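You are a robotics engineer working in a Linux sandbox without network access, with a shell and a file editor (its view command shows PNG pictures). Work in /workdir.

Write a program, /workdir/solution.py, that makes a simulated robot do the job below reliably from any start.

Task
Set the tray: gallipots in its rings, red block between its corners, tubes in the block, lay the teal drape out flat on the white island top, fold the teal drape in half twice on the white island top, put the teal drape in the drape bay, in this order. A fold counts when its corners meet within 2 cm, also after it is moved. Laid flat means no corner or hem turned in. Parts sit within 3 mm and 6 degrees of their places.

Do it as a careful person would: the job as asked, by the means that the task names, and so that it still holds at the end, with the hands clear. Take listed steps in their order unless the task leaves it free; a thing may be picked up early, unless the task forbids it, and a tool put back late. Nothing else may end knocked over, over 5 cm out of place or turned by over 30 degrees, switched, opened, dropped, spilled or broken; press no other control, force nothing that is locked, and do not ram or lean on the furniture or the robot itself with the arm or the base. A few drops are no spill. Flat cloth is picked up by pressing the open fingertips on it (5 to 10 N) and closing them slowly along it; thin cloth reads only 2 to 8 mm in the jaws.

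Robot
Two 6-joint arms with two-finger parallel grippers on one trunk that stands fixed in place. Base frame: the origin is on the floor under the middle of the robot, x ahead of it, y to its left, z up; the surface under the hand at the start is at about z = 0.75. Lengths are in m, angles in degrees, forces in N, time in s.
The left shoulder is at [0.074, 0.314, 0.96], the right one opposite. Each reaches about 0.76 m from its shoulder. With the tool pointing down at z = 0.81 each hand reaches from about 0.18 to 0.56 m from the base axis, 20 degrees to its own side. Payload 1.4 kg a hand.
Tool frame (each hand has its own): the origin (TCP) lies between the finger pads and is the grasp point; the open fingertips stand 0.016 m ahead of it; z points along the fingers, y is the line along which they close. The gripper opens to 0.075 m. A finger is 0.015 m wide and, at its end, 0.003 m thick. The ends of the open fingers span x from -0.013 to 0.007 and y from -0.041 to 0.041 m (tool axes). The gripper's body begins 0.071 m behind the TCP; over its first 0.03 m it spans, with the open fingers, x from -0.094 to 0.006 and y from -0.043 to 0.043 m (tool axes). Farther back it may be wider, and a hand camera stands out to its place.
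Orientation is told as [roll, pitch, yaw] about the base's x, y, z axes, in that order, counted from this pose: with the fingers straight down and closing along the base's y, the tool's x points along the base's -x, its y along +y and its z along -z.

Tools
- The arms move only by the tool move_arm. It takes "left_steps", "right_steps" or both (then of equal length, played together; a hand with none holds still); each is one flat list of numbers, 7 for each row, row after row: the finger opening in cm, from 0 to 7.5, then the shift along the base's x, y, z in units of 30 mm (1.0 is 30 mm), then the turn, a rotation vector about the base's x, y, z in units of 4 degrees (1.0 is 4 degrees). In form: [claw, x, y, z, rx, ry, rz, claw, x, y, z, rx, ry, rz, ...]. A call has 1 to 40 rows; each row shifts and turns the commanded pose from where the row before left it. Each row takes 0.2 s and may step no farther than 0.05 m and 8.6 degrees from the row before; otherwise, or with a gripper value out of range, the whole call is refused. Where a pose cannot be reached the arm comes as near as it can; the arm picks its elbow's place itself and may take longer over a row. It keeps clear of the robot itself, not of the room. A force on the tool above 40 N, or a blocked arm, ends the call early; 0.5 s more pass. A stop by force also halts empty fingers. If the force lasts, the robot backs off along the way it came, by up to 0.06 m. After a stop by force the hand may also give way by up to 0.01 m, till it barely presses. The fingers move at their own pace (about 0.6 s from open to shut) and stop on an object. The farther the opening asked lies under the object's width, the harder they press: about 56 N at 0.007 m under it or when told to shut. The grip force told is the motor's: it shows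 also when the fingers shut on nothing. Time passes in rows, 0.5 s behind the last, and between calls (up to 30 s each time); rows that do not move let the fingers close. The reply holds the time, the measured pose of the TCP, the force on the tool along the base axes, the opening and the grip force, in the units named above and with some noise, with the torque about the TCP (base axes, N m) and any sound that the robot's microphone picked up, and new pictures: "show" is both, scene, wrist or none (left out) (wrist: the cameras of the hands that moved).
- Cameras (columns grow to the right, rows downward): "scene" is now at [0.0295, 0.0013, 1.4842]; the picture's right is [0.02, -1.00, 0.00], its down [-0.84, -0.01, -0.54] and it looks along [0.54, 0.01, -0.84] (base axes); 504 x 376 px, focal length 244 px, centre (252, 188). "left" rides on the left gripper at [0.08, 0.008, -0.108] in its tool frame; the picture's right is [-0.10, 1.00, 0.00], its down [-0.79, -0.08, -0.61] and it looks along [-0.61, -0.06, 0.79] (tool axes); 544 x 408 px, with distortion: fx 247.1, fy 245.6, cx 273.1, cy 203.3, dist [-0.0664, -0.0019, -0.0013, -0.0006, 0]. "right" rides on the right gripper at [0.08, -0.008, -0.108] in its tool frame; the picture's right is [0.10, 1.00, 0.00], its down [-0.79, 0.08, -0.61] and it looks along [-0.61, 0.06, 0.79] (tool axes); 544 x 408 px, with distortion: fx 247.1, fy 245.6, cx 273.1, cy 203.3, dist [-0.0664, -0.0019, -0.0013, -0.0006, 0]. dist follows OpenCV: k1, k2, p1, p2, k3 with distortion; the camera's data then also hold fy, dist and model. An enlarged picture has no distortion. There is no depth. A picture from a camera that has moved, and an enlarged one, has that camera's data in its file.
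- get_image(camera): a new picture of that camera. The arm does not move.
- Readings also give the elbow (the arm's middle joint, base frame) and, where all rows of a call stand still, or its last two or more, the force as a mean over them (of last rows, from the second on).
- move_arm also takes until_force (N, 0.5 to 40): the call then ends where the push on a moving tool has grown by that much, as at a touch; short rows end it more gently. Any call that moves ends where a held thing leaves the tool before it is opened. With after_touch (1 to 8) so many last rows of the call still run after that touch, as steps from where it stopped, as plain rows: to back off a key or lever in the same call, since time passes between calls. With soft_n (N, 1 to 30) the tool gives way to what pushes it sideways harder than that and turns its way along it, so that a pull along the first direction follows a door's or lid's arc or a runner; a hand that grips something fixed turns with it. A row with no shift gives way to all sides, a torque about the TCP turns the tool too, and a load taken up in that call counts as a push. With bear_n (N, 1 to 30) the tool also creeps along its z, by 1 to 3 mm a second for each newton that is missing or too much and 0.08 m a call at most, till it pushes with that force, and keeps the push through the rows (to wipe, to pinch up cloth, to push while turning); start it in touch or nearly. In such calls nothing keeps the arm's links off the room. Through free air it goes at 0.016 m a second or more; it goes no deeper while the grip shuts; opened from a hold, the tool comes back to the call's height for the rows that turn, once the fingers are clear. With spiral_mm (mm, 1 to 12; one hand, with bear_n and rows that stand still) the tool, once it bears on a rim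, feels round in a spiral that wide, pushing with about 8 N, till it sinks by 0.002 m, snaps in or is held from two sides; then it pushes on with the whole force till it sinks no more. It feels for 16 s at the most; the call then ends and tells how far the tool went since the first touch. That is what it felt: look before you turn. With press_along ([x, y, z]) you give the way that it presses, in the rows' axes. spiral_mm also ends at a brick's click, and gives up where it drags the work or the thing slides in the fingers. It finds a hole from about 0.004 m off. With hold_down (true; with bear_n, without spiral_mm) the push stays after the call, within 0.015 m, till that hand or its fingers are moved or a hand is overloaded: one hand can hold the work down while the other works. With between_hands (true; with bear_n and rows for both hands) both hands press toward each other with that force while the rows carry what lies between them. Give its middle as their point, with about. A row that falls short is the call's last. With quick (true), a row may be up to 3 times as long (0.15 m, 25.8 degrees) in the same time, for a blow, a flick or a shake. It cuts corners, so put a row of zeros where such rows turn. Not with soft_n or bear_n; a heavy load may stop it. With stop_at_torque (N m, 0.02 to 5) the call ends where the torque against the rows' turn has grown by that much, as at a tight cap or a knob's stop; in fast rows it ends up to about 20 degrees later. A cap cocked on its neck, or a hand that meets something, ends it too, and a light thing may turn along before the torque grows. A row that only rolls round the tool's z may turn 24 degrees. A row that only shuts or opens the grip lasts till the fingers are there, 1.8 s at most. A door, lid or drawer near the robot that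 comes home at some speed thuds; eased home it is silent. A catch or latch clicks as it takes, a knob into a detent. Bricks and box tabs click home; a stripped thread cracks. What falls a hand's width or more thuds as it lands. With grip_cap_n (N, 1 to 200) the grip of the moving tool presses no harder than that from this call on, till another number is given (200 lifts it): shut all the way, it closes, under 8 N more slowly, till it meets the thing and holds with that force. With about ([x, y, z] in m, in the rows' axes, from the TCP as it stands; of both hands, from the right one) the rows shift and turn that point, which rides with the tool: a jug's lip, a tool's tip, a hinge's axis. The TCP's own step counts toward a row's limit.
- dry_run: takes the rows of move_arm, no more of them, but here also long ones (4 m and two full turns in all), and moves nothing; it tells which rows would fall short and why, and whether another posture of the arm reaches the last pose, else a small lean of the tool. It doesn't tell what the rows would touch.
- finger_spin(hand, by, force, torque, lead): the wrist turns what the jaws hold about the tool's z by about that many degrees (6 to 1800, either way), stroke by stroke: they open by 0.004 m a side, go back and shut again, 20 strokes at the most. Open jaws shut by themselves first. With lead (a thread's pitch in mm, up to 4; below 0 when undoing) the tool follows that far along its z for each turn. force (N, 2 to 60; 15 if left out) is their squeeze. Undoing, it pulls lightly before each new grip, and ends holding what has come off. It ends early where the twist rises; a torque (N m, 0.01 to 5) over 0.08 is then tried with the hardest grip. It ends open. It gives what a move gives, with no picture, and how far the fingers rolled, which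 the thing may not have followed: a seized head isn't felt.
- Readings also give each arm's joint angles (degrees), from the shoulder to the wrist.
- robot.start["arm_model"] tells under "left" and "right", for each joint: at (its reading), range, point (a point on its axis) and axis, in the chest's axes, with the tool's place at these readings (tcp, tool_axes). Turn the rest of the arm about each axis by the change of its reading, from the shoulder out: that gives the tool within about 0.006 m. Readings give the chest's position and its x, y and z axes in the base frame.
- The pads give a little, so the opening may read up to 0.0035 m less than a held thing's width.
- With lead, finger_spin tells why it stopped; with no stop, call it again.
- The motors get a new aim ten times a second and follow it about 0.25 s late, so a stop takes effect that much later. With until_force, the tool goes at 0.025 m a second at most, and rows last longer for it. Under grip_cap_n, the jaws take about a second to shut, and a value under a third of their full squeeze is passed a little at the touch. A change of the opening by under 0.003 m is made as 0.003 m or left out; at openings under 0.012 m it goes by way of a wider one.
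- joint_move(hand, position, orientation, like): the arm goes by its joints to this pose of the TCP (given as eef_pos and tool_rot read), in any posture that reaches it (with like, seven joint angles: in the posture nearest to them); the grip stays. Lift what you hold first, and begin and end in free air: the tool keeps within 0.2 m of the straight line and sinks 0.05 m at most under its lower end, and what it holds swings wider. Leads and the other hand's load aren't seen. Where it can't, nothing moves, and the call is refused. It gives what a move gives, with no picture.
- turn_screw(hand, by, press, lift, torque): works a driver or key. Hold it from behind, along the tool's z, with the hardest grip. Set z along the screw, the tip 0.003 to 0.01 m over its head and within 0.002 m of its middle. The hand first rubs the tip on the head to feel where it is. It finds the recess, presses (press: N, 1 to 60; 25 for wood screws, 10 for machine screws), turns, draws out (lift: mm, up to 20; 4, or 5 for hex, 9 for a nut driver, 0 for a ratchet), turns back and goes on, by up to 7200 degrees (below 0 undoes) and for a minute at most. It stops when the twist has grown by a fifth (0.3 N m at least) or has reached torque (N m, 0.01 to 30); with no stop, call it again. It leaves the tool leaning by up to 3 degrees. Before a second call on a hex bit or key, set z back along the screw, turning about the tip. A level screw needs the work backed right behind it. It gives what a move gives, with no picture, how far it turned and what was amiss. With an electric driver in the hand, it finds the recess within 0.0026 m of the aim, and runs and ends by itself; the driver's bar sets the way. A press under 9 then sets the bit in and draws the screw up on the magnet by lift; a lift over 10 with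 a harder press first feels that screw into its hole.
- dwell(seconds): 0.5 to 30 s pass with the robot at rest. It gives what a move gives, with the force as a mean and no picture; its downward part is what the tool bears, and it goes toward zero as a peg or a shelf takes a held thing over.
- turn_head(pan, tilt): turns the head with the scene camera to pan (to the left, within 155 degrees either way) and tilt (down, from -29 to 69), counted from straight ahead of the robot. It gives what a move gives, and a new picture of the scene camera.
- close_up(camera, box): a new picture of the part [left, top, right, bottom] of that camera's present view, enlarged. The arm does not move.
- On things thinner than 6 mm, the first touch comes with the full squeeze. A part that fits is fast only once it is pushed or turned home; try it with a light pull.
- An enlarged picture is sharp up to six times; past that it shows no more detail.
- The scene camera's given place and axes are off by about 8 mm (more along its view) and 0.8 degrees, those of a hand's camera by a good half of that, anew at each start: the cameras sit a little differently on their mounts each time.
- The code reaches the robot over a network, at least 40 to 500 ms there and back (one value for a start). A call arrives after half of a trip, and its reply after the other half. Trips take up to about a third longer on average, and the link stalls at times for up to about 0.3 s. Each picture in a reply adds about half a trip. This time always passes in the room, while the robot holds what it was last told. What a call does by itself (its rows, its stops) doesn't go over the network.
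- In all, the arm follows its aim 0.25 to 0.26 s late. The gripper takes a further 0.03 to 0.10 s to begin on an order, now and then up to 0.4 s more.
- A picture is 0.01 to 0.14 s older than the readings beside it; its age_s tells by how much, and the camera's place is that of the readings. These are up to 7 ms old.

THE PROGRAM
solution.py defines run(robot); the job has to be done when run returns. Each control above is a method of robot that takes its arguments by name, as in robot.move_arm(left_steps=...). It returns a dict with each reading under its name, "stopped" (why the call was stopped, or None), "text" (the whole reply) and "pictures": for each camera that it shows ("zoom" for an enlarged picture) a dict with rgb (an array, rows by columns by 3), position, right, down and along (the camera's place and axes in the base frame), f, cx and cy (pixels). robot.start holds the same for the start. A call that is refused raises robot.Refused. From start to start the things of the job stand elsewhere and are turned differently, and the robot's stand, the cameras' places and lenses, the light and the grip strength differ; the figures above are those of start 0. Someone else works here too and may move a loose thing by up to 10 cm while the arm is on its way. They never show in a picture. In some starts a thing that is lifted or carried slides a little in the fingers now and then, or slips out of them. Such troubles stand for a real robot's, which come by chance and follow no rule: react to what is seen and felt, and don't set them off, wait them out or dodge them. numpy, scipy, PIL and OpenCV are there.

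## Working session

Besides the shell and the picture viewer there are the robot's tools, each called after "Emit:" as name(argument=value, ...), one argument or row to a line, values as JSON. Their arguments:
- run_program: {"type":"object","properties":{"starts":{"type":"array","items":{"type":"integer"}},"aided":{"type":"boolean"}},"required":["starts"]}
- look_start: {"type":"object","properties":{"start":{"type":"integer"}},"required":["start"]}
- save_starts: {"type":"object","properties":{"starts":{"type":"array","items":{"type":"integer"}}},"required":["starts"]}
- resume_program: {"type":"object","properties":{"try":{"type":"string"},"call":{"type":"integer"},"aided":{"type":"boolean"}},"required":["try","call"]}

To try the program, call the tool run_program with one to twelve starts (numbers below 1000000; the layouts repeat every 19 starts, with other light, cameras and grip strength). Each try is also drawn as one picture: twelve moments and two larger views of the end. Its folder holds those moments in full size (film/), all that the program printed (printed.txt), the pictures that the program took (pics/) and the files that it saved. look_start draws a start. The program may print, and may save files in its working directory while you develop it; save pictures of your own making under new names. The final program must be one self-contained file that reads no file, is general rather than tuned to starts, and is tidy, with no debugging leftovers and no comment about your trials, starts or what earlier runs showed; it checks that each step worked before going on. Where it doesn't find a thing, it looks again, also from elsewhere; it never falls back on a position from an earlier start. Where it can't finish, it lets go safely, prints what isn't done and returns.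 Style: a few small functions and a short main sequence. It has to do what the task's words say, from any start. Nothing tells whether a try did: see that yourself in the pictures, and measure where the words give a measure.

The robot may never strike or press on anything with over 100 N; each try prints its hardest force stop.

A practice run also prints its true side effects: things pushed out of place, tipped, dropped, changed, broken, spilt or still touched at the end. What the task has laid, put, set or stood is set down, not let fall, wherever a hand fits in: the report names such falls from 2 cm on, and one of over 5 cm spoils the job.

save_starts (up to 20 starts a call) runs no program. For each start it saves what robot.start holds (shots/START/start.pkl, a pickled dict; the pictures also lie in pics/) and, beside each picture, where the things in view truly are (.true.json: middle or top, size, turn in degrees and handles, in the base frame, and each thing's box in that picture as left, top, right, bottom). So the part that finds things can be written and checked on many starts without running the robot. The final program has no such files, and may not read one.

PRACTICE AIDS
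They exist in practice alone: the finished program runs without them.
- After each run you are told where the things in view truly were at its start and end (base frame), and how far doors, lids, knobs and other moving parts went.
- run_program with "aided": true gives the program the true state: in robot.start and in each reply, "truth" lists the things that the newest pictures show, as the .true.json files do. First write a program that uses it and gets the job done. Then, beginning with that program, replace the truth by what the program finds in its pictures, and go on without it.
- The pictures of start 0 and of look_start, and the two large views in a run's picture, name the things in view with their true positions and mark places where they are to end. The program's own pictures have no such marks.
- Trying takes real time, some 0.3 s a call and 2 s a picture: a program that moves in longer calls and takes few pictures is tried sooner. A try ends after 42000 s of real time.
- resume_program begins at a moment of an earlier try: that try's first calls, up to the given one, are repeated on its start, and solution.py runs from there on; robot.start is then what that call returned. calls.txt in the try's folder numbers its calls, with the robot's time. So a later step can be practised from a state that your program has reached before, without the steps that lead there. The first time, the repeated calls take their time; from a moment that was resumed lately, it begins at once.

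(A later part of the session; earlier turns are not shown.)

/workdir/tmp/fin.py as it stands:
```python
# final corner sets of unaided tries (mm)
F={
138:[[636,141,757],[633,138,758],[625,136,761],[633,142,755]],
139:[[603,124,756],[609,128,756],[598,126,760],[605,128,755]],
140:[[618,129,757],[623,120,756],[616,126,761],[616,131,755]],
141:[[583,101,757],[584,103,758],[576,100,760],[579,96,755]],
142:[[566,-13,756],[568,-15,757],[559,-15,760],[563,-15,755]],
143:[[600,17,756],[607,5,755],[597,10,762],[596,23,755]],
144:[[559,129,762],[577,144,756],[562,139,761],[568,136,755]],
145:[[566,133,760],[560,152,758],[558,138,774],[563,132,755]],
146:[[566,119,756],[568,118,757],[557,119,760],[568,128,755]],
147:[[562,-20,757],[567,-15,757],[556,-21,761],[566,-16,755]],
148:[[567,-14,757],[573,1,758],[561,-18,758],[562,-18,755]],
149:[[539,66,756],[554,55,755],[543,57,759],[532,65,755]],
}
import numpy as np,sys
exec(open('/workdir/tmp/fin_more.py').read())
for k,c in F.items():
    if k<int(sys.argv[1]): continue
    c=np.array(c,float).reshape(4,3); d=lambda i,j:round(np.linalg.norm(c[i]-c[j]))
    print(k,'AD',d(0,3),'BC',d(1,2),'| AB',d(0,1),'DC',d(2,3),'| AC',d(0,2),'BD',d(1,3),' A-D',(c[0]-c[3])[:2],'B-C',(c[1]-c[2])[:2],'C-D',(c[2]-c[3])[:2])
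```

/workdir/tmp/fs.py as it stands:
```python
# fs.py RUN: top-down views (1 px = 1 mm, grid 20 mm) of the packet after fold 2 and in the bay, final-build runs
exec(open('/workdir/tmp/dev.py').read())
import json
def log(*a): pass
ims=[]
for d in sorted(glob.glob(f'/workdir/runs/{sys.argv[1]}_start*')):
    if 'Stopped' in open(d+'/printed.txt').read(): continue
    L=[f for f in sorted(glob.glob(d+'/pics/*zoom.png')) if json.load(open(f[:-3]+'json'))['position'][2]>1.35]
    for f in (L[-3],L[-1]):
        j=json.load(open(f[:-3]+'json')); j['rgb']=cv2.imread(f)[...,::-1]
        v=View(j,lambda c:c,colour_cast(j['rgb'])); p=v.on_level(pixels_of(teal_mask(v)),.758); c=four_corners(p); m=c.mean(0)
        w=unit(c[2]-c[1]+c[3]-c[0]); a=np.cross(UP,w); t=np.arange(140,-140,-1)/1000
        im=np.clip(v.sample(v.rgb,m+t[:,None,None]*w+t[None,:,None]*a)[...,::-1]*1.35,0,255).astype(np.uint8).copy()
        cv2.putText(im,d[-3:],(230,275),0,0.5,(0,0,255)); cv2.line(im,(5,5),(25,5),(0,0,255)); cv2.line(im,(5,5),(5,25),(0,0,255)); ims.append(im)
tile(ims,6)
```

Emit:
run_program(
  starts=[256,257,258,259,260,261,262,263,264,265,266,267],
)

```text
start 256: the program ran to its end; ended at 838 s after 444 calls; force stops 0; side effects: none; picture: runs/174_start256/film.png
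truly, at the start (base frame, m): steel gallipot middle [0.295, 0.306, 0.765], turned -78.0 degrees; steel gallipot middle [0.361, 0.283, 0.765], turned -91.0 degrees; red tube block middle [0.435, 0.279, 0.764], turned -99.0 degrees; flushing tube middle [0.529, 0.255, 0.794], turned -75.0 degrees; flushing tube middle [0.571, 0.266, 0.794], turned -75.0 degrees; teal drape middle [0.462, -0.344, 0.756], its own corners [[0.314, -0.248, 0.751], [0.423, -0.584, 0.751], [0.583, -0.43, 0.751], [0.482, -0.108, 0.751]], 48% lying open; white island top top [0.475, -0.265, 0.75], turned -90.0 degrees; drape bay top [0.486, 0.08, 0.754], turned -90.0 degrees; transfer tray middle [0.428, 0.08, 0.76], turned -90.0 degrees; white tube stand middle [0.55, 0.261, 0.763], turned -75.0 degrees; island labels drawer middle [0.36, 0.015, 0.617], slid to 0.0 (shut 0.0, open 0.361)
truly, at the end (base frame, m): steel gallipot middle [0.299, 0.168, 0.769], turned -79.0 degrees; steel gallipot middle [0.3, 0.099, 0.769], turned -89.0 degrees; red tube block middle [0.3, 0.006, 0.768], turned -90.0 degrees; flushing tube middle [0.3, -0.01, 0.799], turned -121.0 degrees; flushing tube middle [0.301, 0.022, 0.799], turned -122.0 degrees; teal drape middle [0.472, 0.091, 0.761], its own corners [[0.552, -0.017, 0.76], [0.559, -0.003, 0.763], [0.549, -0.013, 0.763], [0.553, -0.016, 0.755]], 24% lying open; white island top top [0.475, -0.265, 0.75], turned -90.0 degrees; drape bay top [0.486, 0.08, 0.754], turned -90.0 degrees; island denuding drawer middle [0.36, -0.595, 0.617], slid to 0.0 (shut 0.0, open 0.361)
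truly, parts that move: island labels drawer slides from 0 (shut) to 361 (open) mm: 0 at the start, 0 to 0 on the way, 0 at the end; island denuding drawer slides from 0 (shut) to 361 (open) mm: 0 at the start, 0 to 0 on the way, 0 at the end; island tissue drawer slides from 0 (shut) to 361 (open) mm: 0 at the start, 0 to 0 on the way, 0 at the end; island third cable flap turns from 0 (shut) to 95 (open) degrees: -0 at the start, -0 to -0 on the way, -0 at the end; island blocks drawer slides from 0 (shut) to 361 (open) mm: 0 at the start, 0 to 0 on the way, 0 at the end; island fourth cable flap turns from 0 (shut) to 95 (open) degrees: -0 at the start, -0 to -0 on the way, -0 at the end

start 257: the program ran to its end; ended at 909 s after 526 calls; force stops 0; side effects: none; picture: runs/174_start257/film.png
truly, at the start (base frame, m): steel gallipot middle [0.323, 0.312, 0.765], turned 144.0 degrees; steel gallipot middle [0.421, 0.3, 0.765], turned -82.0 degrees; red tube block middle [0.497, 0.337, 0.764], turned -100.0 degrees; flushing tube middle [0.571, 0.342, 0.794], turned -99.0 degrees; flushing tube middle [0.615, 0.335, 0.794], turned -99.0 degrees; teal drape middle [0.485, -0.261, 0.756], its own corners [[0.338, -0.164, 0.751], [0.444, -0.501, 0.751], [0.605, -0.347, 0.751], [0.507, -0.026, 0.751]], 47% lying open; white island top top [0.525, -0.215, 0.75], turned -90.0 degrees; drape bay top [0.536, 0.13, 0.754], turned -90.0 degrees; transfer tray middle [0.478, 0.13, 0.76], turned -90.0 degrees; island labels drawer middle [0.41, 0.065, 0.617], slid to 0.0 (shut 0.0, open 0.361); white tube stand middle [0.593, 0.339, 0.763], turned -99.0 degrees
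truly, at the end (base frame, m): steel gallipot middle [0.35, 0.149, 0.769], turned 138.0 degrees; steel gallipot middle [0.349, 0.218, 0.77], turned -104.0 degrees; red tube block middle [0.35, 0.054, 0.768], turned -90.0 degrees; flushing tube middle [0.35, 0.039, 0.799], turned -153.0 degrees; flushing tube middle [0.35, 0.07, 0.799], turned -153.0 degrees; teal drape middle [0.527, 0.134, 0.762], its own corners [[0.601, 0.029, 0.756], [0.603, 0.021, 0.757], [0.596, 0.023, 0.76], [0.602, 0.038, 0.755]], 25% lying open; white island top top [0.525, -0.215, 0.75], turned -90.0 degrees; drape bay top [0.536, 0.13, 0.754], turned -90.0 degrees; island denuding drawer middle [0.41, -0.545, 0.617], slid to 0.0 (shut 0.0, open 0.361)
truly, parts that move: island labels drawer slides from 0 (shut) to 361 (open) mm: 0 at the start, 0 to 0 on the way, 0 at the end; island denuding drawer slides from 0 (shut) to 361 (open) mm: 0 at the start, 0 to 0 on the way, 0 at the end; island tissue drawer slides from 0 (shut) to 361 (open) mm: 0 at the start, 0 to 0 on the way, 0 at the end; island blocks drawer slides from 0 (shut) to 361 (open) mm: 0 at the start, 0 to 0 on the way, 0 at the end; island third cable flap turns from 0 (shut) to 95 (open) degrees: -0 at the start, -0 to -0 on the way, -0 at the end; island fourth cable flap turns from 0 (shut) to 95 (open) degrees: -0 at the start, -0 to -0 on the way, -0 at the end

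start 258: the program ran to its end; ended at 649 s after 421 calls; force stops 0; side effects: none; picture: runs/174_start258/film.png
truly, at the start (base frame, m): steel gallipot middle [0.26, 0.421, 0.765], turned 161.0 degrees; steel gallipot middle [0.35, 0.411, 0.765], turned -94.0 degrees; red tube block middle [0.465, 0.419, 0.764], turned 109.0 degrees; flushing tube middle [0.581, 0.422, 0.794], turned -111.0 degrees; flushing tube middle [0.623, 0.407, 0.794], turned -111.0 degrees; teal drape middle [0.469, -0.171, 0.756], its own corners [[0.376, -0.021, 0.751], [0.332, -0.371, 0.751], [0.543, -0.3, 0.751], [0.587, 0.035, 0.751]], 47% lying open; white island top top [0.475, -0.115, 0.75], turned -90.0 degrees; drape bay top [0.486, 0.23, 0.754], turned -90.0 degrees; transfer tray middle [0.428, 0.23, 0.76], turned -90.0 degrees; white tube stand middle [0.602, 0.414, 0.763], turned -111.0 degrees; island labels drawer middle [0.36, 0.165, 0.617], slid to 0.0 (shut 0.0, open 0.361)
truly, at the end (base frame, m): steel gallipot middle [0.3, 0.318, 0.77], turned 134.0 degrees; steel gallipot middle [0.3, 0.249, 0.769], turned -109.0 degrees; red tube block middle [0.3, 0.156, 0.768], turned 89.0 degrees; flushing tube middle [0.299, 0.14, 0.799], turned -171.0 degrees; flushing tube middle [0.3, 0.172, 0.799], turned -170.0 degrees; teal drape middle [0.48, 0.23, 0.761], its own corners [[0.561, 0.12, 0.765], [0.569, 0.149, 0.758], [0.554, 0.137, 0.76], [0.556, 0.116, 0.756]], 25% lying open; white island top top [0.475, -0.115, 0.75], turned -90.0 degrees; drape bay top [0.486, 0.23, 0.754], turned -90.0 degrees; yellow carry incubator lid middle [0.329, -0.855, 0.913], turned to -0.0 degrees (shut 0.0, open 95.0); island denuding drawer middle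 [0.36, -0.445, 0.617], slid to 0.0 (shut 0.0, open 0.361); yellow carry incubator middle [0.34, -0.855, 0.838], turned 90.0 degrees; yellow carry incubator power switch middle [0.472, -0.793, 0.807], turned to -11.0 degrees (shut -11.0, open 11.0); yellow carry incubator latch middle [0.447, -0.855, 0.933], turned to 0.0 degrees (shut 0.0, open 90.0); transfer tray middle [0.428, 0.23, 0.76], turned -90.0 degrees
truly, parts that move: island labels drawer slides from 0 (shut) to 361 (open) mm: 0 at the start, 0 to 0 on the way, 0 at the end; island denuding drawer slides from 0 (shut) to 361 (open) mm: 0 at the start, 0 to 0 on the way, 0 at the end; yellow carry incubator lid turns from 0 (shut) to 95 (open) degrees: -0 at the start, -0 to -0 on the way, -0 at the end; yellow carry incubator latch turns from 0 (shut) to 90 (open) degrees: 0 at the start, 0 to 0 on the way, 0 at the end; island tissue drawer slides from 0 (shut) to 361 (open) mm: 0 at the start, 0 to 0 on the way, 0 at the end; island fourth cable flap turns from 0 (shut) to 95 (open) degrees: -0 at the start, -0 to -0 on the way, -0 at the end; island blocks drawer slides from 0 (shut) to 361 (open) mm: 0 at the start, 0 to 0 on the way, 0 at the end; island third cable flap turns from 0 (shut) to 95 (open) degrees: -0 at the start, -0 to -0 on the way, -0 at the end

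start 259: the program ran to its end; ended at 752 s after 395 calls; force stops 0; side effects: none; picture: runs/174_start259/film.png
truly, at the start (base frame, m): steel gallipot middle [0.283, 0.428, 0.765], turned 62.0 degrees; steel gallipot middle [0.395, 0.436, 0.765], turned -93.0 degrees; red tube block middle [0.462, 0.448, 0.764], turned -90.0 degrees; flushing tube middle [0.583, 0.406, 0.794], turned -89.0 degrees; flushing tube middle [0.627, 0.407, 0.794], turned -89.0 degrees; teal drape middle [0.436, -0.18, 0.756], its own corners [[0.328, -0.041, 0.751], [0.319, -0.394, 0.751], [0.522, -0.301, 0.751], [0.532, 0.036, 0.751]], 48% lying open; white island top top [0.475, -0.115, 0.75], turned -90.0 degrees; drape bay top [0.486, 0.23, 0.754], turned -90.0 degrees; transfer tray middle [0.428, 0.23, 0.76], turned -90.0 degrees; island labels drawer middle [0.36, 0.165, 0.617], slid to 0.0 (shut 0.0, open 0.361)
truly, at the end (base frame, m): steel gallipot middle [0.299, 0.248, 0.769], turned 31.0 degrees; steel gallipot middle [0.3, 0.318, 0.769], turned -114.0 degrees; red tube block middle [0.3, 0.156, 0.768], turned -90.0 degrees; flushing tube middle [0.3, 0.14, 0.799], turned -151.0 degrees; flushing tube middle [0.299, 0.171, 0.799], turned -147.0 degrees; teal drape middle [0.482, 0.228, 0.761], its own corners [[0.558, 0.124, 0.757], [0.565, 0.12, 0.758], [0.552, 0.12, 0.76], [0.557, 0.127, 0.755]], 24% lying open; white island top top [0.475, -0.115, 0.75], turned -90.0 degrees; drape bay top [0.486, 0.23, 0.754], turned -90.0 degrees; yellow carry incubator lid middle [0.329, -0.855, 0.913], turned to -0.0 degrees (shut 0.0, open 95.0); yellow carry incubator middle [0.34, -0.855, 0.838], turned 90.0 degrees; island denuding drawer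 middle [0.36, -0.445, 0.617], slid to 0.0 (shut 0.0, open 0.361); transfer tray middle [0.428, 0.23, 0.76], turned -90.0 degrees; yellow carry incubator power switch middle [0.472, -0.793, 0.807], turned to -11.0 degrees (shut -11.0, open 11.0); yellow carry incubator latch middle [0.447, -0.855, 0.933], turned to 0.0 degrees (shut 0.0, open 90.0)
truly, parts that move: island labels drawer slides from 0 (shut) to 361 (open) mm: 0 at the start, 0 to 0 on the way, 0 at the end; island denuding drawer slides from 0 (shut) to 361 (open) mm: 0 at the start, 0 to 0 on the way, 0 at the end; yellow carry incubator lid turns from 0 (shut) to 95 (open) degrees: -0 at the start, -0 to -0 on the way, -0 at the end; yellow carry incubator latch turns from 0 (shut) to 90 (open) degrees: 0 at the start, 0 to 0 on the way, 0 at the end; island tissue drawer slides from 0 (shut) to 361 (open) mm: 0 at the start, 0 to 0 on the way, 0 at the end; island fourth cable flap turns from 0 (shut) to 95 (open) degrees: -0 at the start, -0 to -0 on the way, -0 at the end; island blocks drawer slides from 0 (shut) to 361 (open) mm: 0 at the start, 0 to 0 on the way, 0 at the end; island third cable flap turns from 0 (shut) to 95 (open) degrees: -0 at the start, -0 to -0 on the way, -0 at the end

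start 260: the program ran to its end; ended at 654 s after 429 calls; force stops 0; side effects: none; picture: runs/174_start260/film.png
truly, at the start (base frame, m): steel gallipot middle [0.247, 0.454, 0.765], turned 100.0 degrees; steel gallipot middle [0.361, 0.408, 0.765], turned -108.0 degrees; red tube block middle [0.432, 0.428, 0.764], turned -86.0 degrees; flushing tube middle [0.516, 0.416, 0.794], turned -62.0 degrees; flushing tube middle [0.555, 0.437, 0.794], turned -62.0 degrees; teal drape middle [0.36, -0.146, 0.756], its own corners [[0.237, -0.018, 0.751], [0.267, -0.37, 0.751], [0.458, -0.257, 0.751], [0.432, 0.08, 0.751]], 47% lying open; white island top top [0.475, -0.115, 0.75], turned -90.0 degrees; drape bay top [0.486, 0.23, 0.754], turned -90.0 degrees; transfer tray middle [0.428, 0.23, 0.76], turned -90.0 degrees; island labels drawer middle [0.36, 0.165, 0.617], slid to 0.0 (shut 0.0, open 0.361); white tube stand middle [0.535, 0.427, 0.763], turned -62.0 degrees
truly, at the end (base frame, m): steel gallipot middle [0.3, 0.318, 0.769], turned 62.0 degrees; steel gallipot middle [0.3, 0.248, 0.769], turned -131.0 degrees; red tube block middle [0.299, 0.155, 0.768], turned -90.0 degrees; flushing tube middle [0.299, 0.139, 0.799], turned -124.0 degrees; flushing tube middle [0.299, 0.171, 0.799], turned -127.0 degrees; teal drape middle [0.485, 0.232, 0.76], its own corners [[0.557, 0.125, 0.758], [0.577, 0.132, 0.755], [0.567, 0.134, 0.759], [0.561, 0.133, 0.755]], 26% lying open; white island top top [0.475, -0.115, 0.75], turned -90.0 degrees; drape bay top [0.486, 0.23, 0.754], turned -90.0 degrees; yellow carry incubator lid middle [0.329, -0.855, 0.913], turned to -0.0 degrees (shut 0.0, open 95.0); island denuding drawer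 middle [0.36, -0.445, 0.617], slid to 0.0 (shut 0.0, open 0.361); yellow carry incubator middle [0.34, -0.855, 0.838], turned 90.0 degrees; yellow carry incubator power switch middle [0.472, -0.793, 0.807], turned to -11.0 degrees (shut -11.0, open 11.0); yellow carry incubator latch middle [0.447, -0.855, 0.933], turned to 0.0 degrees (shut 0.0, open 90.0); white tube stand middle [0.534, 0.427, 0.763], turned -62.0 degrees; transfer tray middle [0.428, 0.23, 0.76], turned -90.0 degrees
truly, parts that move: island labels drawer slides from 0 (shut) to 361 (open) mm: 0 at the start, 0 to 0 on the way, 0 at the end; island denuding drawer slides from 0 (shut) to 361 (open) mm: 0 at the start, 0 to 0 on the way, 0 at the end; yellow carry incubator lid turns from 0 (shut) to 95 (open) degrees: -0 at the start, -0 to -0 on the way, -0 at the end; yellow carry incubator latch turns from 0 (shut) to 90 (open) degrees: 0 at the start, 0 to 0 on the way, 0 at the end; island tissue drawer slides from 0 (shut) to 361 (open) mm: 0 at the start, 0 to 0 on the way, 0 at the end; yellow carry incubator power switch turns from -11 (shut) to 11 (open) degrees: -11 at the start, -11 to -11 on the way, -11 at the end; island blocks drawer slides from 0 (shut) to 361 (open) mm: 0 at the start, 0 to 0 on the way, 0 at the end; island fourth cable flap turns from 0 (shut) to 95 (open) degrees: -0 at the start, -0 to -0 on the way, -0 at the end

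start 261: the program ran to its end; ended at 689 s after 403 calls; force stops 0; side effects: none; picture: runs/174_start261/film.png
truly, at the start (base frame, m): steel gallipot middle [0.297, 0.261, 0.765], turned -72.0 degrees; steel gallipot middle [0.381, 0.255, 0.765], turned 105.0 degrees; red tube block middle [0.491, 0.275, 0.764], turned -83.0 degrees; flushing tube middle [0.564, 0.294, 0.794], turned -93.0 degrees; flushing tube middle [0.608, 0.292, 0.794], turned -93.0 degrees; teal drape middle [0.379, -0.332, 0.756], its own corners [[0.26, -0.202, 0.751], [0.279, -0.554, 0.751], [0.473, -0.445, 0.751], [0.458, -0.109, 0.751]], 47% lying open; white island top top [0.475, -0.265, 0.75], turned -90.0 degrees; drape bay top [0.486, 0.08, 0.754], turned -90.0 degrees; transfer tray middle [0.428, 0.08, 0.76], turned -90.0 degrees; island labels drawer middle [0.36, 0.015, 0.617], slid to 0.0 (shut 0.0, open 0.361); white tube stand middle [0.586, 0.293, 0.763], turned -93.0 degrees
truly, at the end (base frame, m): steel gallipot middle [0.299, 0.098, 0.769], turned -63.0 degrees; steel gallipot middle [0.3, 0.168, 0.769], turned 86.0 degrees; red tube block middle [0.3, 0.005, 0.768], turned -91.0 degrees; flushing tube middle [0.3, -0.011, 0.799], turned -144.0 degrees; flushing tube middle [0.3, 0.021, 0.799], turned -143.0 degrees; teal drape middle [0.478, 0.084, 0.761], its own corners [[0.563, -0.015, 0.756], [0.563, -0.019, 0.758], [0.551, -0.022, 0.76], [0.558, -0.016, 0.755]], 24% lying open; white island top top [0.475, -0.265, 0.75], turned -90.0 degrees; drape bay top [0.486, 0.08, 0.754], turned -90.0 degrees; island denuding drawer middle [0.36, -0.595, 0.617], slid to 0.0 (shut 0.0, open 0.361)
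truly, parts that move: island labels drawer slides from 0 (shut) to 361 (open) mm: 0 at the start, 0 to 0 on the way, 0 at the end; island denuding drawer slides from 0 (shut) to 361 (open) mm: 0 at the start, 0 to 0 on the way, 0 at the end; island blocks drawer slides from 0 (shut) to 361 (open) mm: 0 at the start, 0 to 0 on the way, 0 at the end; island fourth cable flap turns from 0 (shut) to 95 (open) degrees: -0 at the start, -0 to -0 on the way, -0 at the end; island third cable flap turns from 0 (shut) to 95 (open) degrees: -0 at the start, -0 to -0 on the way, -0 at the end

start 262: the program ran to its end; ended at 766 s after 415 calls; force stops 0; side effects: none; picture: runs/174_start262/film.png
truly, at the start (base frame, m): steel gallipot middle [0.284, 0.257, 0.765], turned -91.0 degrees; steel gallipot middle [0.36, 0.287, 0.765], turned 32.0 degrees; red tube block middle [0.437, 0.266, 0.764], turned -104.0 degrees; flushing tube middle [0.498, 0.283, 0.794], turned -99.0 degrees; flushing tube middle [0.542, 0.276, 0.794], turned -99.0 degrees; teal drape middle [0.414, -0.339, 0.756], its own corners [[0.265, -0.245, 0.751], [0.379, -0.579, 0.751], [0.537, -0.422, 0.751], [0.43, -0.102, 0.751]], 48% lying open; white island top top [0.475, -0.265, 0.75], turned -90.0 degrees; drape bay top [0.486, 0.08, 0.754], turned -90.0 degrees; transfer tray middle [0.428, 0.08, 0.76], turned -90.0 degrees; white tube stand middle [0.52, 0.279, 0.763], turned -99.0 degrees; island labels drawer middle [0.36, 0.015, 0.617], slid to 0.0 (shut 0.0, open 0.361)
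truly, at the end (base frame, m): steel gallipot middle [0.3, 0.097, 0.769], turned -79.0 degrees; steel gallipot middle [0.299, 0.168, 0.769], turned 35.0 degrees; red tube block middle [0.3, 0.005, 0.768], turned -91.0 degrees; flushing tube middle [0.301, -0.01, 0.799], turned -147.0 degrees; flushing tube middle [0.3, 0.021, 0.799], turned -146.0 degrees; teal drape middle [0.476, 0.079, 0.76], its own corners [[0.554, -0.025, 0.757], [0.553, -0.022, 0.758], [0.546, -0.029, 0.76], [0.554, -0.03, 0.755]], 25% lying open; white island top top [0.475, -0.265, 0.75], turned -90.0 degrees; drape bay top [0.486, 0.08, 0.754], turned -90.0 degrees; island denuding drawer middle [0.36, -0.595, 0.617], slid to 0.0 (shut 0.0, open 0.361)
truly, parts that move: island labels drawer slides from 0 (shut) to 361 (open) mm: 0 at the start, 0 to 0 on the way, 0 at the end; island denuding drawer slides from 0 (shut) to 361 (open) mm: 0 at the start, 0 to 0 on the way, 0 at the end; island tissue drawer slides from 0 (shut) to 361 (open) mm: 0 at the start, 0 to 0 on the way, 0 at the end; island blocks drawer slides from 0 (shut) to 361 (open) mm: 0 at the start, 0 to 0 on the way, 0 at the end; island third cable flap turns from 0 (shut) to 95 (open) degrees: -0 at the start, -0 to -0 on the way, -0 at the end; island fourth cable flap turns from 0 (shut) to 95 (open) degrees: -0 at the start, -0 to -0 on the way, -0 at the end

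start 263: the program ran to its end; ended at 709 s after 427 calls; force stops 0; side effects: none; picture: runs/174_start263/film.png
truly, at the start (base frame, m): steel gallipot middle [0.262, 0.363, 0.765], turned -61.0 degrees; steel gallipot middle [0.371, 0.385, 0.765], turned -90.0 degrees; red tube block middle [0.444, 0.384, 0.764], turned -98.0 degrees; flushing tube middle [0.533, 0.353, 0.794], turned -83.0 degrees; flushing tube middle [0.577, 0.358, 0.794], turned -83.0 degrees; teal drape middle [0.407, -0.274, 0.756], its own corners [[0.333, -0.114, 0.751], [0.246, -0.456, 0.751], [0.464, -0.411, 0.751], [0.549, -0.084, 0.751]], 48% lying open; white island top top [0.475, -0.165, 0.75], turned -90.0 degrees; drape bay top [0.486, 0.18, 0.754], turned -90.0 degrees; transfer tray middle [0.428, 0.18, 0.76], turned -90.0 degrees; white tube stand middle [0.555, 0.356, 0.763], turned -83.0 degrees; island labels drawer middle [0.36, 0.115, 0.617], slid to 0.0 (shut 0.0, open 0.361)
truly, at the end (base frame, m): steel gallipot middle [0.299, 0.198, 0.77], turned -76.0 degrees; steel gallipot middle [0.3, 0.267, 0.769], turned -106.0 degrees; red tube block middle [0.299, 0.105, 0.768], turned -90.0 degrees; flushing tube middle [0.299, 0.09, 0.799], turned -141.0 degrees; flushing tube middle [0.299, 0.121, 0.799], turned -140.0 degrees; teal drape middle [0.484, 0.184, 0.759], its own corners [[0.57, 0.079, 0.757], [0.569, 0.078, 0.758], [0.561, 0.085, 0.761], [0.563, 0.082, 0.755]], 25% lying open; white island top top [0.475, -0.165, 0.75], turned -90.0 degrees; drape bay top [0.486, 0.18, 0.754], turned -90.0 degrees; island denuding drawer middle [0.36, -0.495, 0.617], slid to 0.0 (shut 0.0, open 0.361); yellow carry incubator lid middle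 [0.329, -0.905, 0.913], turned to -0.0 degrees (shut 0.0, open 95.0); yellow carry incubator middle [0.34, -0.905, 0.838], turned 90.0 degrees; yellow carry incubator power switch middle [0.472, -0.843, 0.807], turned to -11.0 degrees (shut -11.0, open 11.0); yellow carry incubator latch middle [0.447, -0.905, 0.933], turned to 0.0 degrees (shut 0.0, open 90.0)
truly, parts that move: island labels drawer slides from 0 (shut) to 361 (open) mm: 0 at the start, 0 to 0 on the way, 0 at the end; island denuding drawer slides from 0 (shut) to 361 (open) mm: 0 at the start, 0 to 0 on the way, 0 at the end; yellow carry incubator lid turns from 0 (shut) to 95 (open) degrees: -0 at the start, -0 to -0 on the way, -0 at the end; island tissue drawer slides from 0 (shut) to 361 (open) mm: 0 at the start, 0 to 0 on the way, 0 at the end; island fourth cable flap turns from 0 (shut) to 95 (open) degrees: -0 at the start, -0 to -0 on the way, -0 at the end; island blocks drawer slides from 0 (shut) to 361 (open) mm: 0 at the start, 0 to 0 on the way, 0 at the end; yellow carry incubator latch turns from 0 (shut) to 90 (open) degrees: 0 at the start, 0 to 0 on the way, 0 at the end; island third cable flap turns from 0 (shut) to 95 (open) degrees: -0 at the start, -0 to -0 on the way, -0 at the end

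start 264: the program ran to its end; ended at 653 s after 444 calls; force stops 0; side effects: none; picture: runs/174_start264/film.png
truly, at the start (base frame, m): steel gallipot middle [0.27, 0.384, 0.765], turned -102.0 degrees; steel gallipot middle [0.338, 0.396, 0.765], turned 77.0 degrees; red tube block middle [0.433, 0.363, 0.764], turned -89.0 degrees; flushing tube middle [0.504, 0.361, 0.794], turned -74.0 degrees; flushing tube middle [0.546, 0.373, 0.794], turned -74.0 degrees; teal drape middle [0.376, -0.252, 0.756], its own corners [[0.3, -0.092, 0.751], [0.216, -0.435, 0.751], [0.434, -0.387, 0.751], [0.516, -0.061, 0.751]], 48% lying open; white island top top [0.475, -0.165, 0.75], turned -90.0 degrees; drape bay top [0.486, 0.18, 0.754], turned -90.0 degrees; transfer tray middle [0.428, 0.18, 0.76], turned -90.0 degrees; island labels drawer middle [0.36, 0.115, 0.617], slid to 0.0 (shut 0.0, open 0.361); white tube stand middle [0.525, 0.367, 0.763], turned -74.0 degrees
truly, at the end (base frame, m): steel gallipot middle [0.299, 0.199, 0.769], turned -125.0 degrees; steel gallipot middle [0.299, 0.268, 0.769], turned 58.0 degrees; red tube block middle [0.3, 0.106, 0.768], turned -89.0 degrees; flushing tube middle [0.301, 0.09, 0.799], turned -132.0 degrees; flushing tube middle [0.3, 0.122, 0.799], turned -132.0 degrees; teal drape middle [0.473, 0.178, 0.761], its own corners [[0.545, 0.067, 0.757], [0.549, 0.069, 0.757], [0.537, 0.069, 0.76], [0.545, 0.073, 0.755]], 25% lying open; white island top top [0.475, -0.165, 0.75], turned -90.0 degrees; drape bay top [0.486, 0.18, 0.754], turned -90.0 degrees; island denuding drawer middle [0.36, -0.495, 0.617], slid to 0.0 (shut 0.0, open 0.361); yellow carry incubator lid middle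 [0.329, -0.905, 0.913], turned to -0.0 degrees (shut 0.0, open 95.0); white tube stand middle [0.524, 0.367, 0.763], turned -74.0 degrees; yellow carry incubator middle [0.34, -0.905, 0.838], turned 90.0 degrees
truly, parts that move: island labels drawer slides from 0 (shut) to 361 (open) mm: 0 at the start, 0 to 0 on the way, 0 at the end; island denuding drawer slides from 0 (shut) to 361 (open) mm: 0 at the start, 0 to 0 on the way, 0 at the end; yellow carry incubator lid turns from 0 (shut) to 95 (open) degrees: -0 at the start, -0 to -0 on the way, -0 at the end; island tissue drawer slides from 0 (shut) to 361 (open) mm: 0 at the start, 0 to 0 on the way, 0 at the end; island blocks drawer slides from 0 (shut) to 361 (open) mm: 0 at the start, 0 to 0 on the way, 0 at the end; island fourth cable flap turns from 0 (shut) to 95 (open) degrees: -0 at the start, -0 to -0 on the way, -0 at the end; island third cable flap turns from 0 (shut) to 95 (open) degrees: -0 at the start, -0 to -0 on the way, -0 at the end

start 265: the program ran to its end; ended at 683 s after 460 calls; force stops 0; side effects: none; picture: runs/174_start265/film.png
truly, at the start (base frame, m): steel gallipot middle [0.264, 0.394, 0.765], turned 2.0 degrees; steel gallipot middle [0.339, 0.383, 0.765], turned -96.0 degrees; red tube block middle [0.463, 0.364, 0.764], turned -113.0 degrees; flushing tube middle [0.559, 0.379, 0.794], turned -73.0 degrees; flushing tube middle [0.601, 0.392, 0.794], turned -73.0 degrees; teal drape middle [0.411, -0.253, 0.756], its own corners [[0.267, -0.152, 0.751], [0.363, -0.491, 0.751], [0.529, -0.342, 0.751], [0.439, -0.018, 0.751]], 48% lying open; white island top top [0.475, -0.165, 0.75], turned -90.0 degrees; drape bay top [0.486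, 0.18, 0.754], turned -90.0 degrees; transfer tray middle [0.428, 0.18, 0.76], turned -90.0 degrees; island labels drawer middle [0.36, 0.115, 0.617], slid to 0.0 (shut 0.0, open 0.361)
truly, at the end (base frame, m): steel gallipot middle [0.299, 0.269, 0.769], turned -21.0 degrees; steel gallipot middle [0.299, 0.198, 0.769], turned -113.0 degrees; red tube block middle [0.299, 0.106, 0.768], turned -90.0 degrees; flushing tube middle [0.299, 0.09, 0.799], turned -128.0 degrees; flushing tube middle [0.299, 0.122, 0.799], turned -132.0 degrees; teal drape middle [0.476, 0.189, 0.76], its own corners [[0.56, 0.085, 0.756], [0.566, 0.096, 0.758], [0.554, 0.086, 0.76], [0.564, 0.091, 0.755]], 24% lying open; white island top top [0.475, -0.165, 0.75], turned -90.0 degrees; drape bay top [0.486, 0.18, 0.754], turned -90.0 degrees; island denuding drawer middle [0.36, -0.495, 0.617], slid to 0.0 (shut 0.0, open 0.361); yellow carry incubator lid middle [0.329, -0.905, 0.913], turned to -0.0 degrees (shut 0.0, open 95.0); yellow carry incubator middle [0.34, -0.905, 0.838], turned 90.0 degrees
truly, parts that move: island labels drawer slides from 0 (shut) to 361 (open) mm: 0 at the start, 0 to 0 on the way, 0 at the end; island denuding drawer slides from 0 (shut) to 361 (open) mm: 0 at the start, 0 to 0 on the way, 0 at the end; yellow carry incubator lid turns from 0 (shut) to 95 (open) degrees: -0 at the start, -0 to -0 on the way, -0 at the end; island tissue drawer slides from 0 (shut) to 361 (open) mm: 0 at the start, 0 to 0 on the way, 0 at the end; island blocks drawer slides from 0 (shut) to 361 (open) mm: 0 at the start, 0 to 0 on the way, 0 at the end; island fourth cable flap turns from 0 (shut) to 95 (open) degrees: -0 at the start, -0 to -0 on the way, -0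 at the end; island third cable flap turns from 0 (shut) to 95 (open) degrees: -0 at the start, -0 to -0 on the way, -0 at the end

start 266: the program ran to its end; ended at 747 s after 401 calls; force stops 0; side effects: none; picture: runs/174_start266/film.png
truly, at the start (base frame, m): steel gallipot middle [0.287, 0.375, 0.765], turned -32.0 degrees; steel gallipot middle [0.36, 0.375, 0.765], turned -90.0 degrees; red tube block middle [0.425, 0.362, 0.764], turned -100.0 degrees; flushing tube middle [0.519, 0.37, 0.794], turned -107.0 degrees; flushing tube middle [0.561, 0.357, 0.794], turned -107.0 degrees; teal drape middle [0.434, -0.245, 0.756], its own corners [[0.354, -0.088, 0.751], [0.28, -0.433, 0.751], [0.496, -0.38, 0.751], [0.569, -0.05, 0.751]], 48% lying open; white island top top [0.475, -0.165, 0.75], turned -90.0 degrees; drape bay top [0.486, 0.18, 0.754], turned -90.0 degrees; transfer tray middle [0.428, 0.18, 0.76], turned -90.0 degrees; island labels drawer middle [0.36, 0.115, 0.617], slid to 0.0 (shut 0.0, open 0.361); white tube stand middle [0.54, 0.363, 0.763], turned -107.0 degrees
truly, at the end (base frame, m): steel gallipot middle [0.299, 0.198, 0.769], turned -48.0 degrees; steel gallipot middle [0.3, 0.268, 0.769], turned -105.0 degrees; red tube block middle [0.3, 0.106, 0.768], turned -90.0 degrees; flushing tube middle [0.3, 0.091, 0.799], turned -166.0 degrees; flushing tube middle [0.3, 0.122, 0.799], turned -167.0 degrees; teal drape middle [0.479, 0.189, 0.761], its own corners [[0.565, 0.09, 0.756], [0.565, 0.087, 0.758], [0.553, 0.085, 0.76], [0.559, 0.086, 0.755]], 24% lying open; white island top top [0.475, -0.165, 0.75], turned -90.0 degrees; drape bay top [0.486, 0.18, 0.754], turned -90.0 degrees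; island denuding drawer middle [0.36, -0.495, 0.617], slid to 0.0 (shut 0.0, open 0.361); yellow carry incubator lid middle [0.329, -0.905, 0.913], turned to -0.0 degrees (shut 0.0, open 95.0); yellow carry incubator middle [0.34, -0.905, 0.838], turned 90.0 degrees; white tube stand middle [0.539, 0.364, 0.763], turned -107.0 degrees
truly, parts that move: island labels drawer slides from 0 (shut) to 361 (open) mm: 0 at the start, 0 to 0 on the way, 0 at the end; island denuding drawer slides from 0 (shut) to 361 (open) mm: 0 at the start, 0 to 0 on the way, 0 at the end; yellow carry incubator lid turns from 0 (shut) to 95 (open) degrees: -0 at the start, -0 to -0 on the way, -0 at the end; island tissue drawer slides from 0 (shut) to 361 (open) mm: 0 at the start, 0 to 0 on the way, 0 at the end; island fourth cable flap turns from 0 (shut) to 95 (open) degrees: -0 at the start, -0 to -0 on the way, -0 at the end; island blocks drawer slides from 0 (shut) to 361 (open) mm: 0 at the start, 0 to 0 on the way, 0 at the end; island third cable flap turns from 0 (shut) to 95 (open) degrees: -0 at the start, -0 to -0 on the way, -0 at the end

start 267: the program ran to its end; ended at 828 s after 423 calls; force stops 0; side effects: none; picture: runs/174_start267/film.png
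truly, at the start (base frame, m): steel gallipot middle [0.282, 0.377, 0.765], turned 84.0 degrees; steel gallipot middle [0.344, 0.351, 0.765], turned -84.0 degrees; red tube block middle [0.429, 0.376, 0.764], turned -93.0 degrees; flushing tube middle [0.496, 0.386, 0.794], turned -88.0 degrees; flushing tube middle [0.54, 0.387, 0.794], turned -88.0 degrees; teal drape middle [0.413, -0.225, 0.756], its own corners [[0.325, -0.072, 0.751], [0.269, -0.42, 0.751], [0.482, -0.356, 0.751], [0.538, -0.023, 0.752]], 47% lying open; white island top top [0.475, -0.165, 0.75], turned -90.0 degrees; drape bay top [0.486, 0.18, 0.754], turned -90.0 degrees; transfer tray middle [0.428, 0.18, 0.76], turned -90.0 degrees; white tube stand middle [0.518, 0.387, 0.763], turned -88.0 degrees; island labels drawer middle [0.36, 0.115, 0.617], slid to 0.0 (shut 0.0, open 0.361)
truly, at the end (base frame, m): steel gallipot middle [0.299, 0.268, 0.769], turned 66.0 degrees; steel gallipot middle [0.299, 0.198, 0.769], turned -118.0 degrees; red tube block middle [0.3, 0.105, 0.768], turned -90.0 degrees; flushing tube middle [0.301, 0.089, 0.799], turned -146.0 degrees; flushing tube middle [0.3, 0.121, 0.799], turned -150.0 degrees; teal drape middle [0.472, 0.187, 0.76], its own corners [[0.554, 0.076, 0.757], [0.551, 0.086, 0.758], [0.541, 0.085, 0.76], [0.546, 0.073, 0.755]], 25% lying open; white island top top [0.475, -0.165, 0.75], turned -90.0 degrees; drape bay top [0.486, 0.18, 0.754], turned -90.0 degrees; island denuding drawer middle [0.36, -0.495, 0.617], slid to 0.0 (shut 0.0, open 0.361); yellow carry incubator lid middle [0.329, -0.905, 0.913], turned to -0.0 degrees (shut 0.0, open 95.0); white tube stand middle [0.517, 0.387, 0.763], turned -88.0 degrees; yellow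 carry incubator middle [0.34, -0.905, 0.838], turned 90.0 degrees
truly, parts that move: island labels drawer slides from 0 (shut) to 361 (open) mm: 0 at the start, 0 to 0 on the way, 0 at the end; island denuding drawer slides from 0 (shut) to 361 (open) mm: 0 at the start, 0 to 0 on the way, 0 at the end; yellow carry incubator lid turns from 0 (shut) to 95 (open) degrees: -0 at the start, -0 to -0 on the way, -0 at the end; island tissue drawer slides from 0 (shut) to 361 (open) mm: 0 at the start, 0 to 0 on the way, 0 at the end; island blocks drawer slides from 0 (shut) to 361 (open) mm: 0 at the start, 0 to 0 on the way, 0 at the end; island fourth cable flap turns from 0 (shut) to 95 (open) degrees: -0 at the start, -0 to -0 on the way, -0 at the end; island third cable flap turns from 0 (shut) to 95 (open) degrees: -0 at the start, -0 to -0 on the way, -0 at the end
```

```bash
cd /workdir && cat >> tmp/fin_more.py <<'E'
F[256]=[552,-17,760,559,-3,763,549,-13,763,553,-16,755]
F[257]=[601,29,756,603,21,757,596,23,760,602,38,755]
F[258]=[561,120,765,569,149,758,554,137,760,556,116,756]
F[259]=[558,124,757,565,120,758,552,120,760,557,127,755]
F[260]=[557,125,758,577,132,755,567,134,759,561,133,755]
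F[261]=[563,-15,756,563,-19,758,551,-22,760,558,-16,755]
F[262]=[554,-25,757,553,-22,758,546,-29,760,554,-30,755]
F[263]=[570,79,757,569,78,758,561,85,761,563,82,755]
F[264]=[545,67,757,549,69,757,537,69,760,545,73,755]
F[265]=[560,85,756,566,96,758,554,86,760,564,91,755]
F[266]=[565,90,756,565,87,758,553,85,760,559,86,755]
F[267]=[554,76,757,551,86,758,541,85,760,546,73,755]
E
cat tmp/fin.py | tail -20; python3 tmp/fin.py 208; python3 tmp/fs.py 174
```

```text
F={
138:[[636,141,757],[633,138,758],[625,136,761],[633,142,755]],
139:[[603,124,756],[609,128,756],[598,126,760],[605,128,755]],
140:[[618,129,757],[623,120,756],[616,126,761],[616,131,755]],
141:[[583,101,757],[584,103,758],[576,100,760],[579,96,755]],
142:[[566,-13,756],[568,-15,757],[559,-15,760],[563,-15,755]],
143:[[600,17,756],[607,5,755],[597,10,762],[596,23,755]],
144:[[559,129,762],[577,144,756],[562,139,761],[568,136,755]],
145:[[566,133,760],[560,152,758],[558,138,774],[563,132,755]],
146:[[566,119,756],[568,118,757],[557,119,760],[568,128,755]],
147:[[562,-20,757],[567,-15,757],[556,-21,761],[566,-16,755]],
148:[[567,-14,757],[573,1,758],[561,-18,758],[562,-18,755]],
149:[[539,66,756],[554,55,755],[543,57,759],[532,65,755]],
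}
import numpy as np,sys
exec(open('/workdir/tmp/fin_more.py').read())
for k,c in F.items():
    if k<int(sys.argv[1]): continue
    c=np.array(c,float).reshape(4,3); d=lambda i,j:round(np.linalg.norm(c[i]-c[j]))
    print(k,'AD',d(0,3),'BC',d(1,2),'| AB',d(0,1),'DC',d(2,3),'| AC',d(0,2),'BD',d(1,3),' A-D',(c[0]-c[3])[:2],'B-C',(c[1]-c[2])[:2],'C-D',(c[2]-c[3])[:2])
208 AD 7 BC 17 | AB 6 DC 7 | AC 12 BD 13  A-D [6. 3.] B-C [15.  6.] C-D [-4.  0.]
209 AD 5 BC 11 | AB 11 DC 10 | AC 7 BD 9  A-D [-4. -1.] B-C [10.  2.] C-D [-6.  5.]
211 AD 3 BC 11 | AB 5 DC 10 | AC 8 BD 7  A-D [ 0. -2.] B-C [11.  2.] C-D [-6. -6.]
212 AD 11 BC 13 | AB 5 DC 16 | AC 16 BD 15  A-D [ 1. 11.] B-C [11.  7.] C-D [-14.   7.]
213 AD 9 BC 12 | AB 5 DC 7 | AC 7 BD 14  A-D [6. 7.] B-C [10.  5.] C-D [0. 5.]
214 AD 8 BC 17 | AB 9 DC 5 | AC 8 BD 17  A-D [7. 4.] B-C [13. 10.] C-D [1. 0.]
215 AD 10 BC 6 | AB 9 DC 6 | AC 13 BD 3  A-D [9. 4.] B-C [ 5. -2.] C-D [-3.  0.]
216 AD 7 BC 16 | AB 11 DC 19 | AC 24 BD 10  A-D [7. 0.] B-C [15.  3.] C-D [-13. -13.]
217 AD 5 BC 17 | AB 9 DC 10 | AC 12 BD 13  A-D [ 1. -5.] B-C [  4. -16.] C-D [-7.  3.]
218 AD 4 BC 8 | AB 17 DC 19 | AC 17 BD 20  A-D [ 1. -3.] B-C [ 6. -4.] C-D [-11. -15.]
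219 AD 5 BC 10 | AB 5 DC 9 | AC 8 BD 10  A-D [ 2. -4.] B-C [ 9. -4.] C-D [-5. -5.]
220 AD 6 BC 15 | AB 5 DC 9 | AC 10 BD 8  A-D [ 4. -4.] B-C [14.  4.] C-D [-6. -5.]
221 AD 6 BC 16 | AB 19 DC 14 | AC 12 BD 15  A-D [-3. -3.] B-C [14.  7.] C-D [-9.  7.]
222 AD 9 BC 10 | AB 4 DC 10 | AC 8 BD 8  A-D [-1. -9.] B-C [ 9. -1.] C-D [-7. -6.]
223 AD 2 BC 15 | AB 5 DC 15 | AC 13 BD 4  A-D [-1. -2.] B-C [13.  8.] C-D [-13.  -5.]
224 AD 3 BC 14 | AB 10 DC 14 | AC 13 BD 8  A-D [-1. -3.] B-C [11.  9.] C-D [-13.  -2.]
225 AD 9 BC 8 | AB 4 DC 8 | AC 5 BD 13  A-D [9. 2.] B-C [7. 0.] C-D [6. 1.]
226 AD 4 BC 10 | AB 5 DC 5 | AC 5 BD 9  A-D [ 3. -2.] B-C [ 9. -3.] C-D [-1.  0.]
227 AD 12 BC 13 | AB 12 DC 14 | AC 14 BD 20  A-D [11.  2.] B-C [13.  1.] C-D [ 2. 12.]
228 AD 2 BC 10 | AB 5 DC 7 | AC 7 BD 6  A-D [1. 1.] B-C [ 9. -1.] C-D [-4.  1.]
229 AD 8 BC 13 | AB 8 DC 6 | AC 8 BD 15  A-D [ 8. -2.] B-C [12.  2.] C-D [2. 2.]
230 AD 3 BC 12 | AB 4 DC 8 | AC 9 BD 8  A-D [3. 1.] B-C [11. -2.] C-D [-4.  4.]
231 AD 6 BC 69 | AB 11 DC 64 | AC 63 BD 16  A-D [1. 6.] B-C [67. -2.] C-D [-59.  16.]
232 AD 2 BC 14 | AB 15 DC 5 | AC 4 BD 15  A-D [-1.  0.] B-C [10.  9.] C-D [-2.  3.]
233 AD 4 BC 14 | AB 5 DC 12 | AC 14 BD 9  A-D [3. 3.] B-C [14.  2.] C-D [-10.   5.]
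234 AD 3 BC 7 | AB 3 DC 12 | AC 11 BD 5  A-D [0. 0.] B-C [7. 1.] C-D [-10.  -2.]
235 AD 2 BC 10 | AB 3 DC 9 | AC 9 BD 5  A-D [2. 0.] B-C [9. 0.] C-D [-5.  0.]
236 AD 4 BC 15 | AB 9 DC 9 | AC 11 BD 11  A-D [3. 0.] B-C [15.  3.] C-D [-7.  4.]
237 AD 6 BC 16 | AB 7 DC 15 | AC 9 BD 1  A-D [-5. -4.] B-C [14.  5.] C-D [-13.  -5.]
238 AD 7 BC 9 | AB 2 DC 9 | AC 11 BD 8  A-D [ 7. -1.] B-C [ 6. -6.] C-D [1. 7.]
239 AD 6 BC 13 | AB 8 DC 16 | AC 11 BD 10  A-D [-4. -4.] B-C [13.  0.] C-D [-12. -10.]
240 AD 7 BC 11 | AB 37 DC 35 | AC 32 BD 41  A-D [ 5. -1.] B-C [ 9. -4.] C-D [28. 21.]
241 AD 2 BC 10 | AB 6 DC 9 | AC 8 BD 6  A-D [-1. -1.] B-C [10.  2.] C-D [-6. -6.]
242 AD 17 BC 5 | AB 4 DC 18 | AC 5 BD 21  A-D [10. 14.] B-C [4. 2.] C-D [ 7. 16.]
243 AD 7 BC 9 | AB 6 DC 15 | AC 15 BD 9  A-D [3. 6.] B-C [9. 0.] C-D [-11.   8.]
245 AD 5 BC 16 | AB 15 DC 11 | AC 7 BD 12  A-D [-3. -2.] B-C [13.  8.] C-D [-6.  1.]
246 AD 5 BC 11 | AB 14 DC 6 | AC 9 BD 10  A-D [ 0. -5.] B-C [10.  3.] C-D [-2.  3.]
247 AD 9 BC 22 | AB 24 DC 8 | AC 4 BD 15  A-D [-6. -6.] B-C [18. 12.] C-D [-5. -4.]
248 AD 3 BC 10 | AB 6 DC 6 | AC 6 BD 7  A-D [ 2. -1.] B-C [9. 3.] C-D [-3.  1.]
250 AD 11 BC 6 | AB 10 DC 18 | AC 7 BD 21  A-D [8. 8.] B-C [5. 0.] C-D [11. 14.]
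252 AD 9 BC 14 | AB 1 DC 20 | AC 14 BD 10  A-D [0. 9.] B-C [13. -4.] C-D [-13.  14.]
253 AD 7 BC 14 | AB 4 DC 7 | AC 11 BD 11  A-D [ 6. -3.] B-C [12. -6.] C-D [-2.  4.]
254 AD 7 BC 9 | AB 8 DC 10 | AC 15 BD 5  A-D [6. 2.] B-C [8. 1.] C-D [-7. -5.]
255 AD 5 BC 10 | AB 5 DC 9 | AC 7 BD 10  A-D [ 3. -4.] B-C [10.  1.] C-D [-3. -7.]
256 AD 5 BC 14 | AB 16 DC 9 | AC 6 BD 16  A-D [-1. -1.] B-C [10. 10.] C-D [-4.  3.]
257 AD 9 BC 8 | AB 8 DC 17 | AC 9 BD 17  A-D [-1. -9.] B-C [ 7. -2.] C-D [ -6. -15.]
258 AD 11 BC 19 | AB 31 DC 21 | AC 19 BD 36  A-D [5. 4.] B-C [15. 12.] C-D [-2. 21.]
259 AD 4 BC 13 | AB 8 DC 10 | AC 8 BD 11  A-D [ 1. -3.] B-C [13.  0.] C-D [-5. -7.]
260 AD 9 BC 11 | AB 21 DC 7 | AC 13 BD 16  A-D [-4. -8.] B-C [10. -2.] C-D [6. 1.]
261 AD 5 BC 13 | AB 4 DC 10 | AC 14 BD 7  A-D [5. 1.] B-C [12.  3.] C-D [-7. -6.]
262 AD 5 BC 10 | AB 3 DC 9 | AC 9 BD 9  A-D [0. 5.] B-C [7. 7.] C-D [-8.  1.]
263 AD 8 BC 11 | AB 2 DC 7 | AC 12 BD 8  A-D [ 7. -3.] B-C [ 8. -7.] C-D [-2.  3.]
264 AD 6 BC 12 | AB 4 DC 10 | AC 9 BD 6  A-D [ 0. -6.] B-C [12.  0.] C-D [-8. -4.]
265 AD 7 BC 16 | AB 13 DC 12 | AC 7 BD 6  A-D [-4. -6.] B-C [12. 10.] C-D [-10.  -5.]
266 AD 7 BC 12 | AB 4 DC 8 | AC 14 BD 7  A-D [6. 4.] B-C [12.  2.] C-D [-6. -1.]
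267 AD 9 BC 10 | AB 10 DC 14 | AC 16 BD 14  A-D [8. 3.] B-C [10.  1.] C-D [-5. 12.]
```

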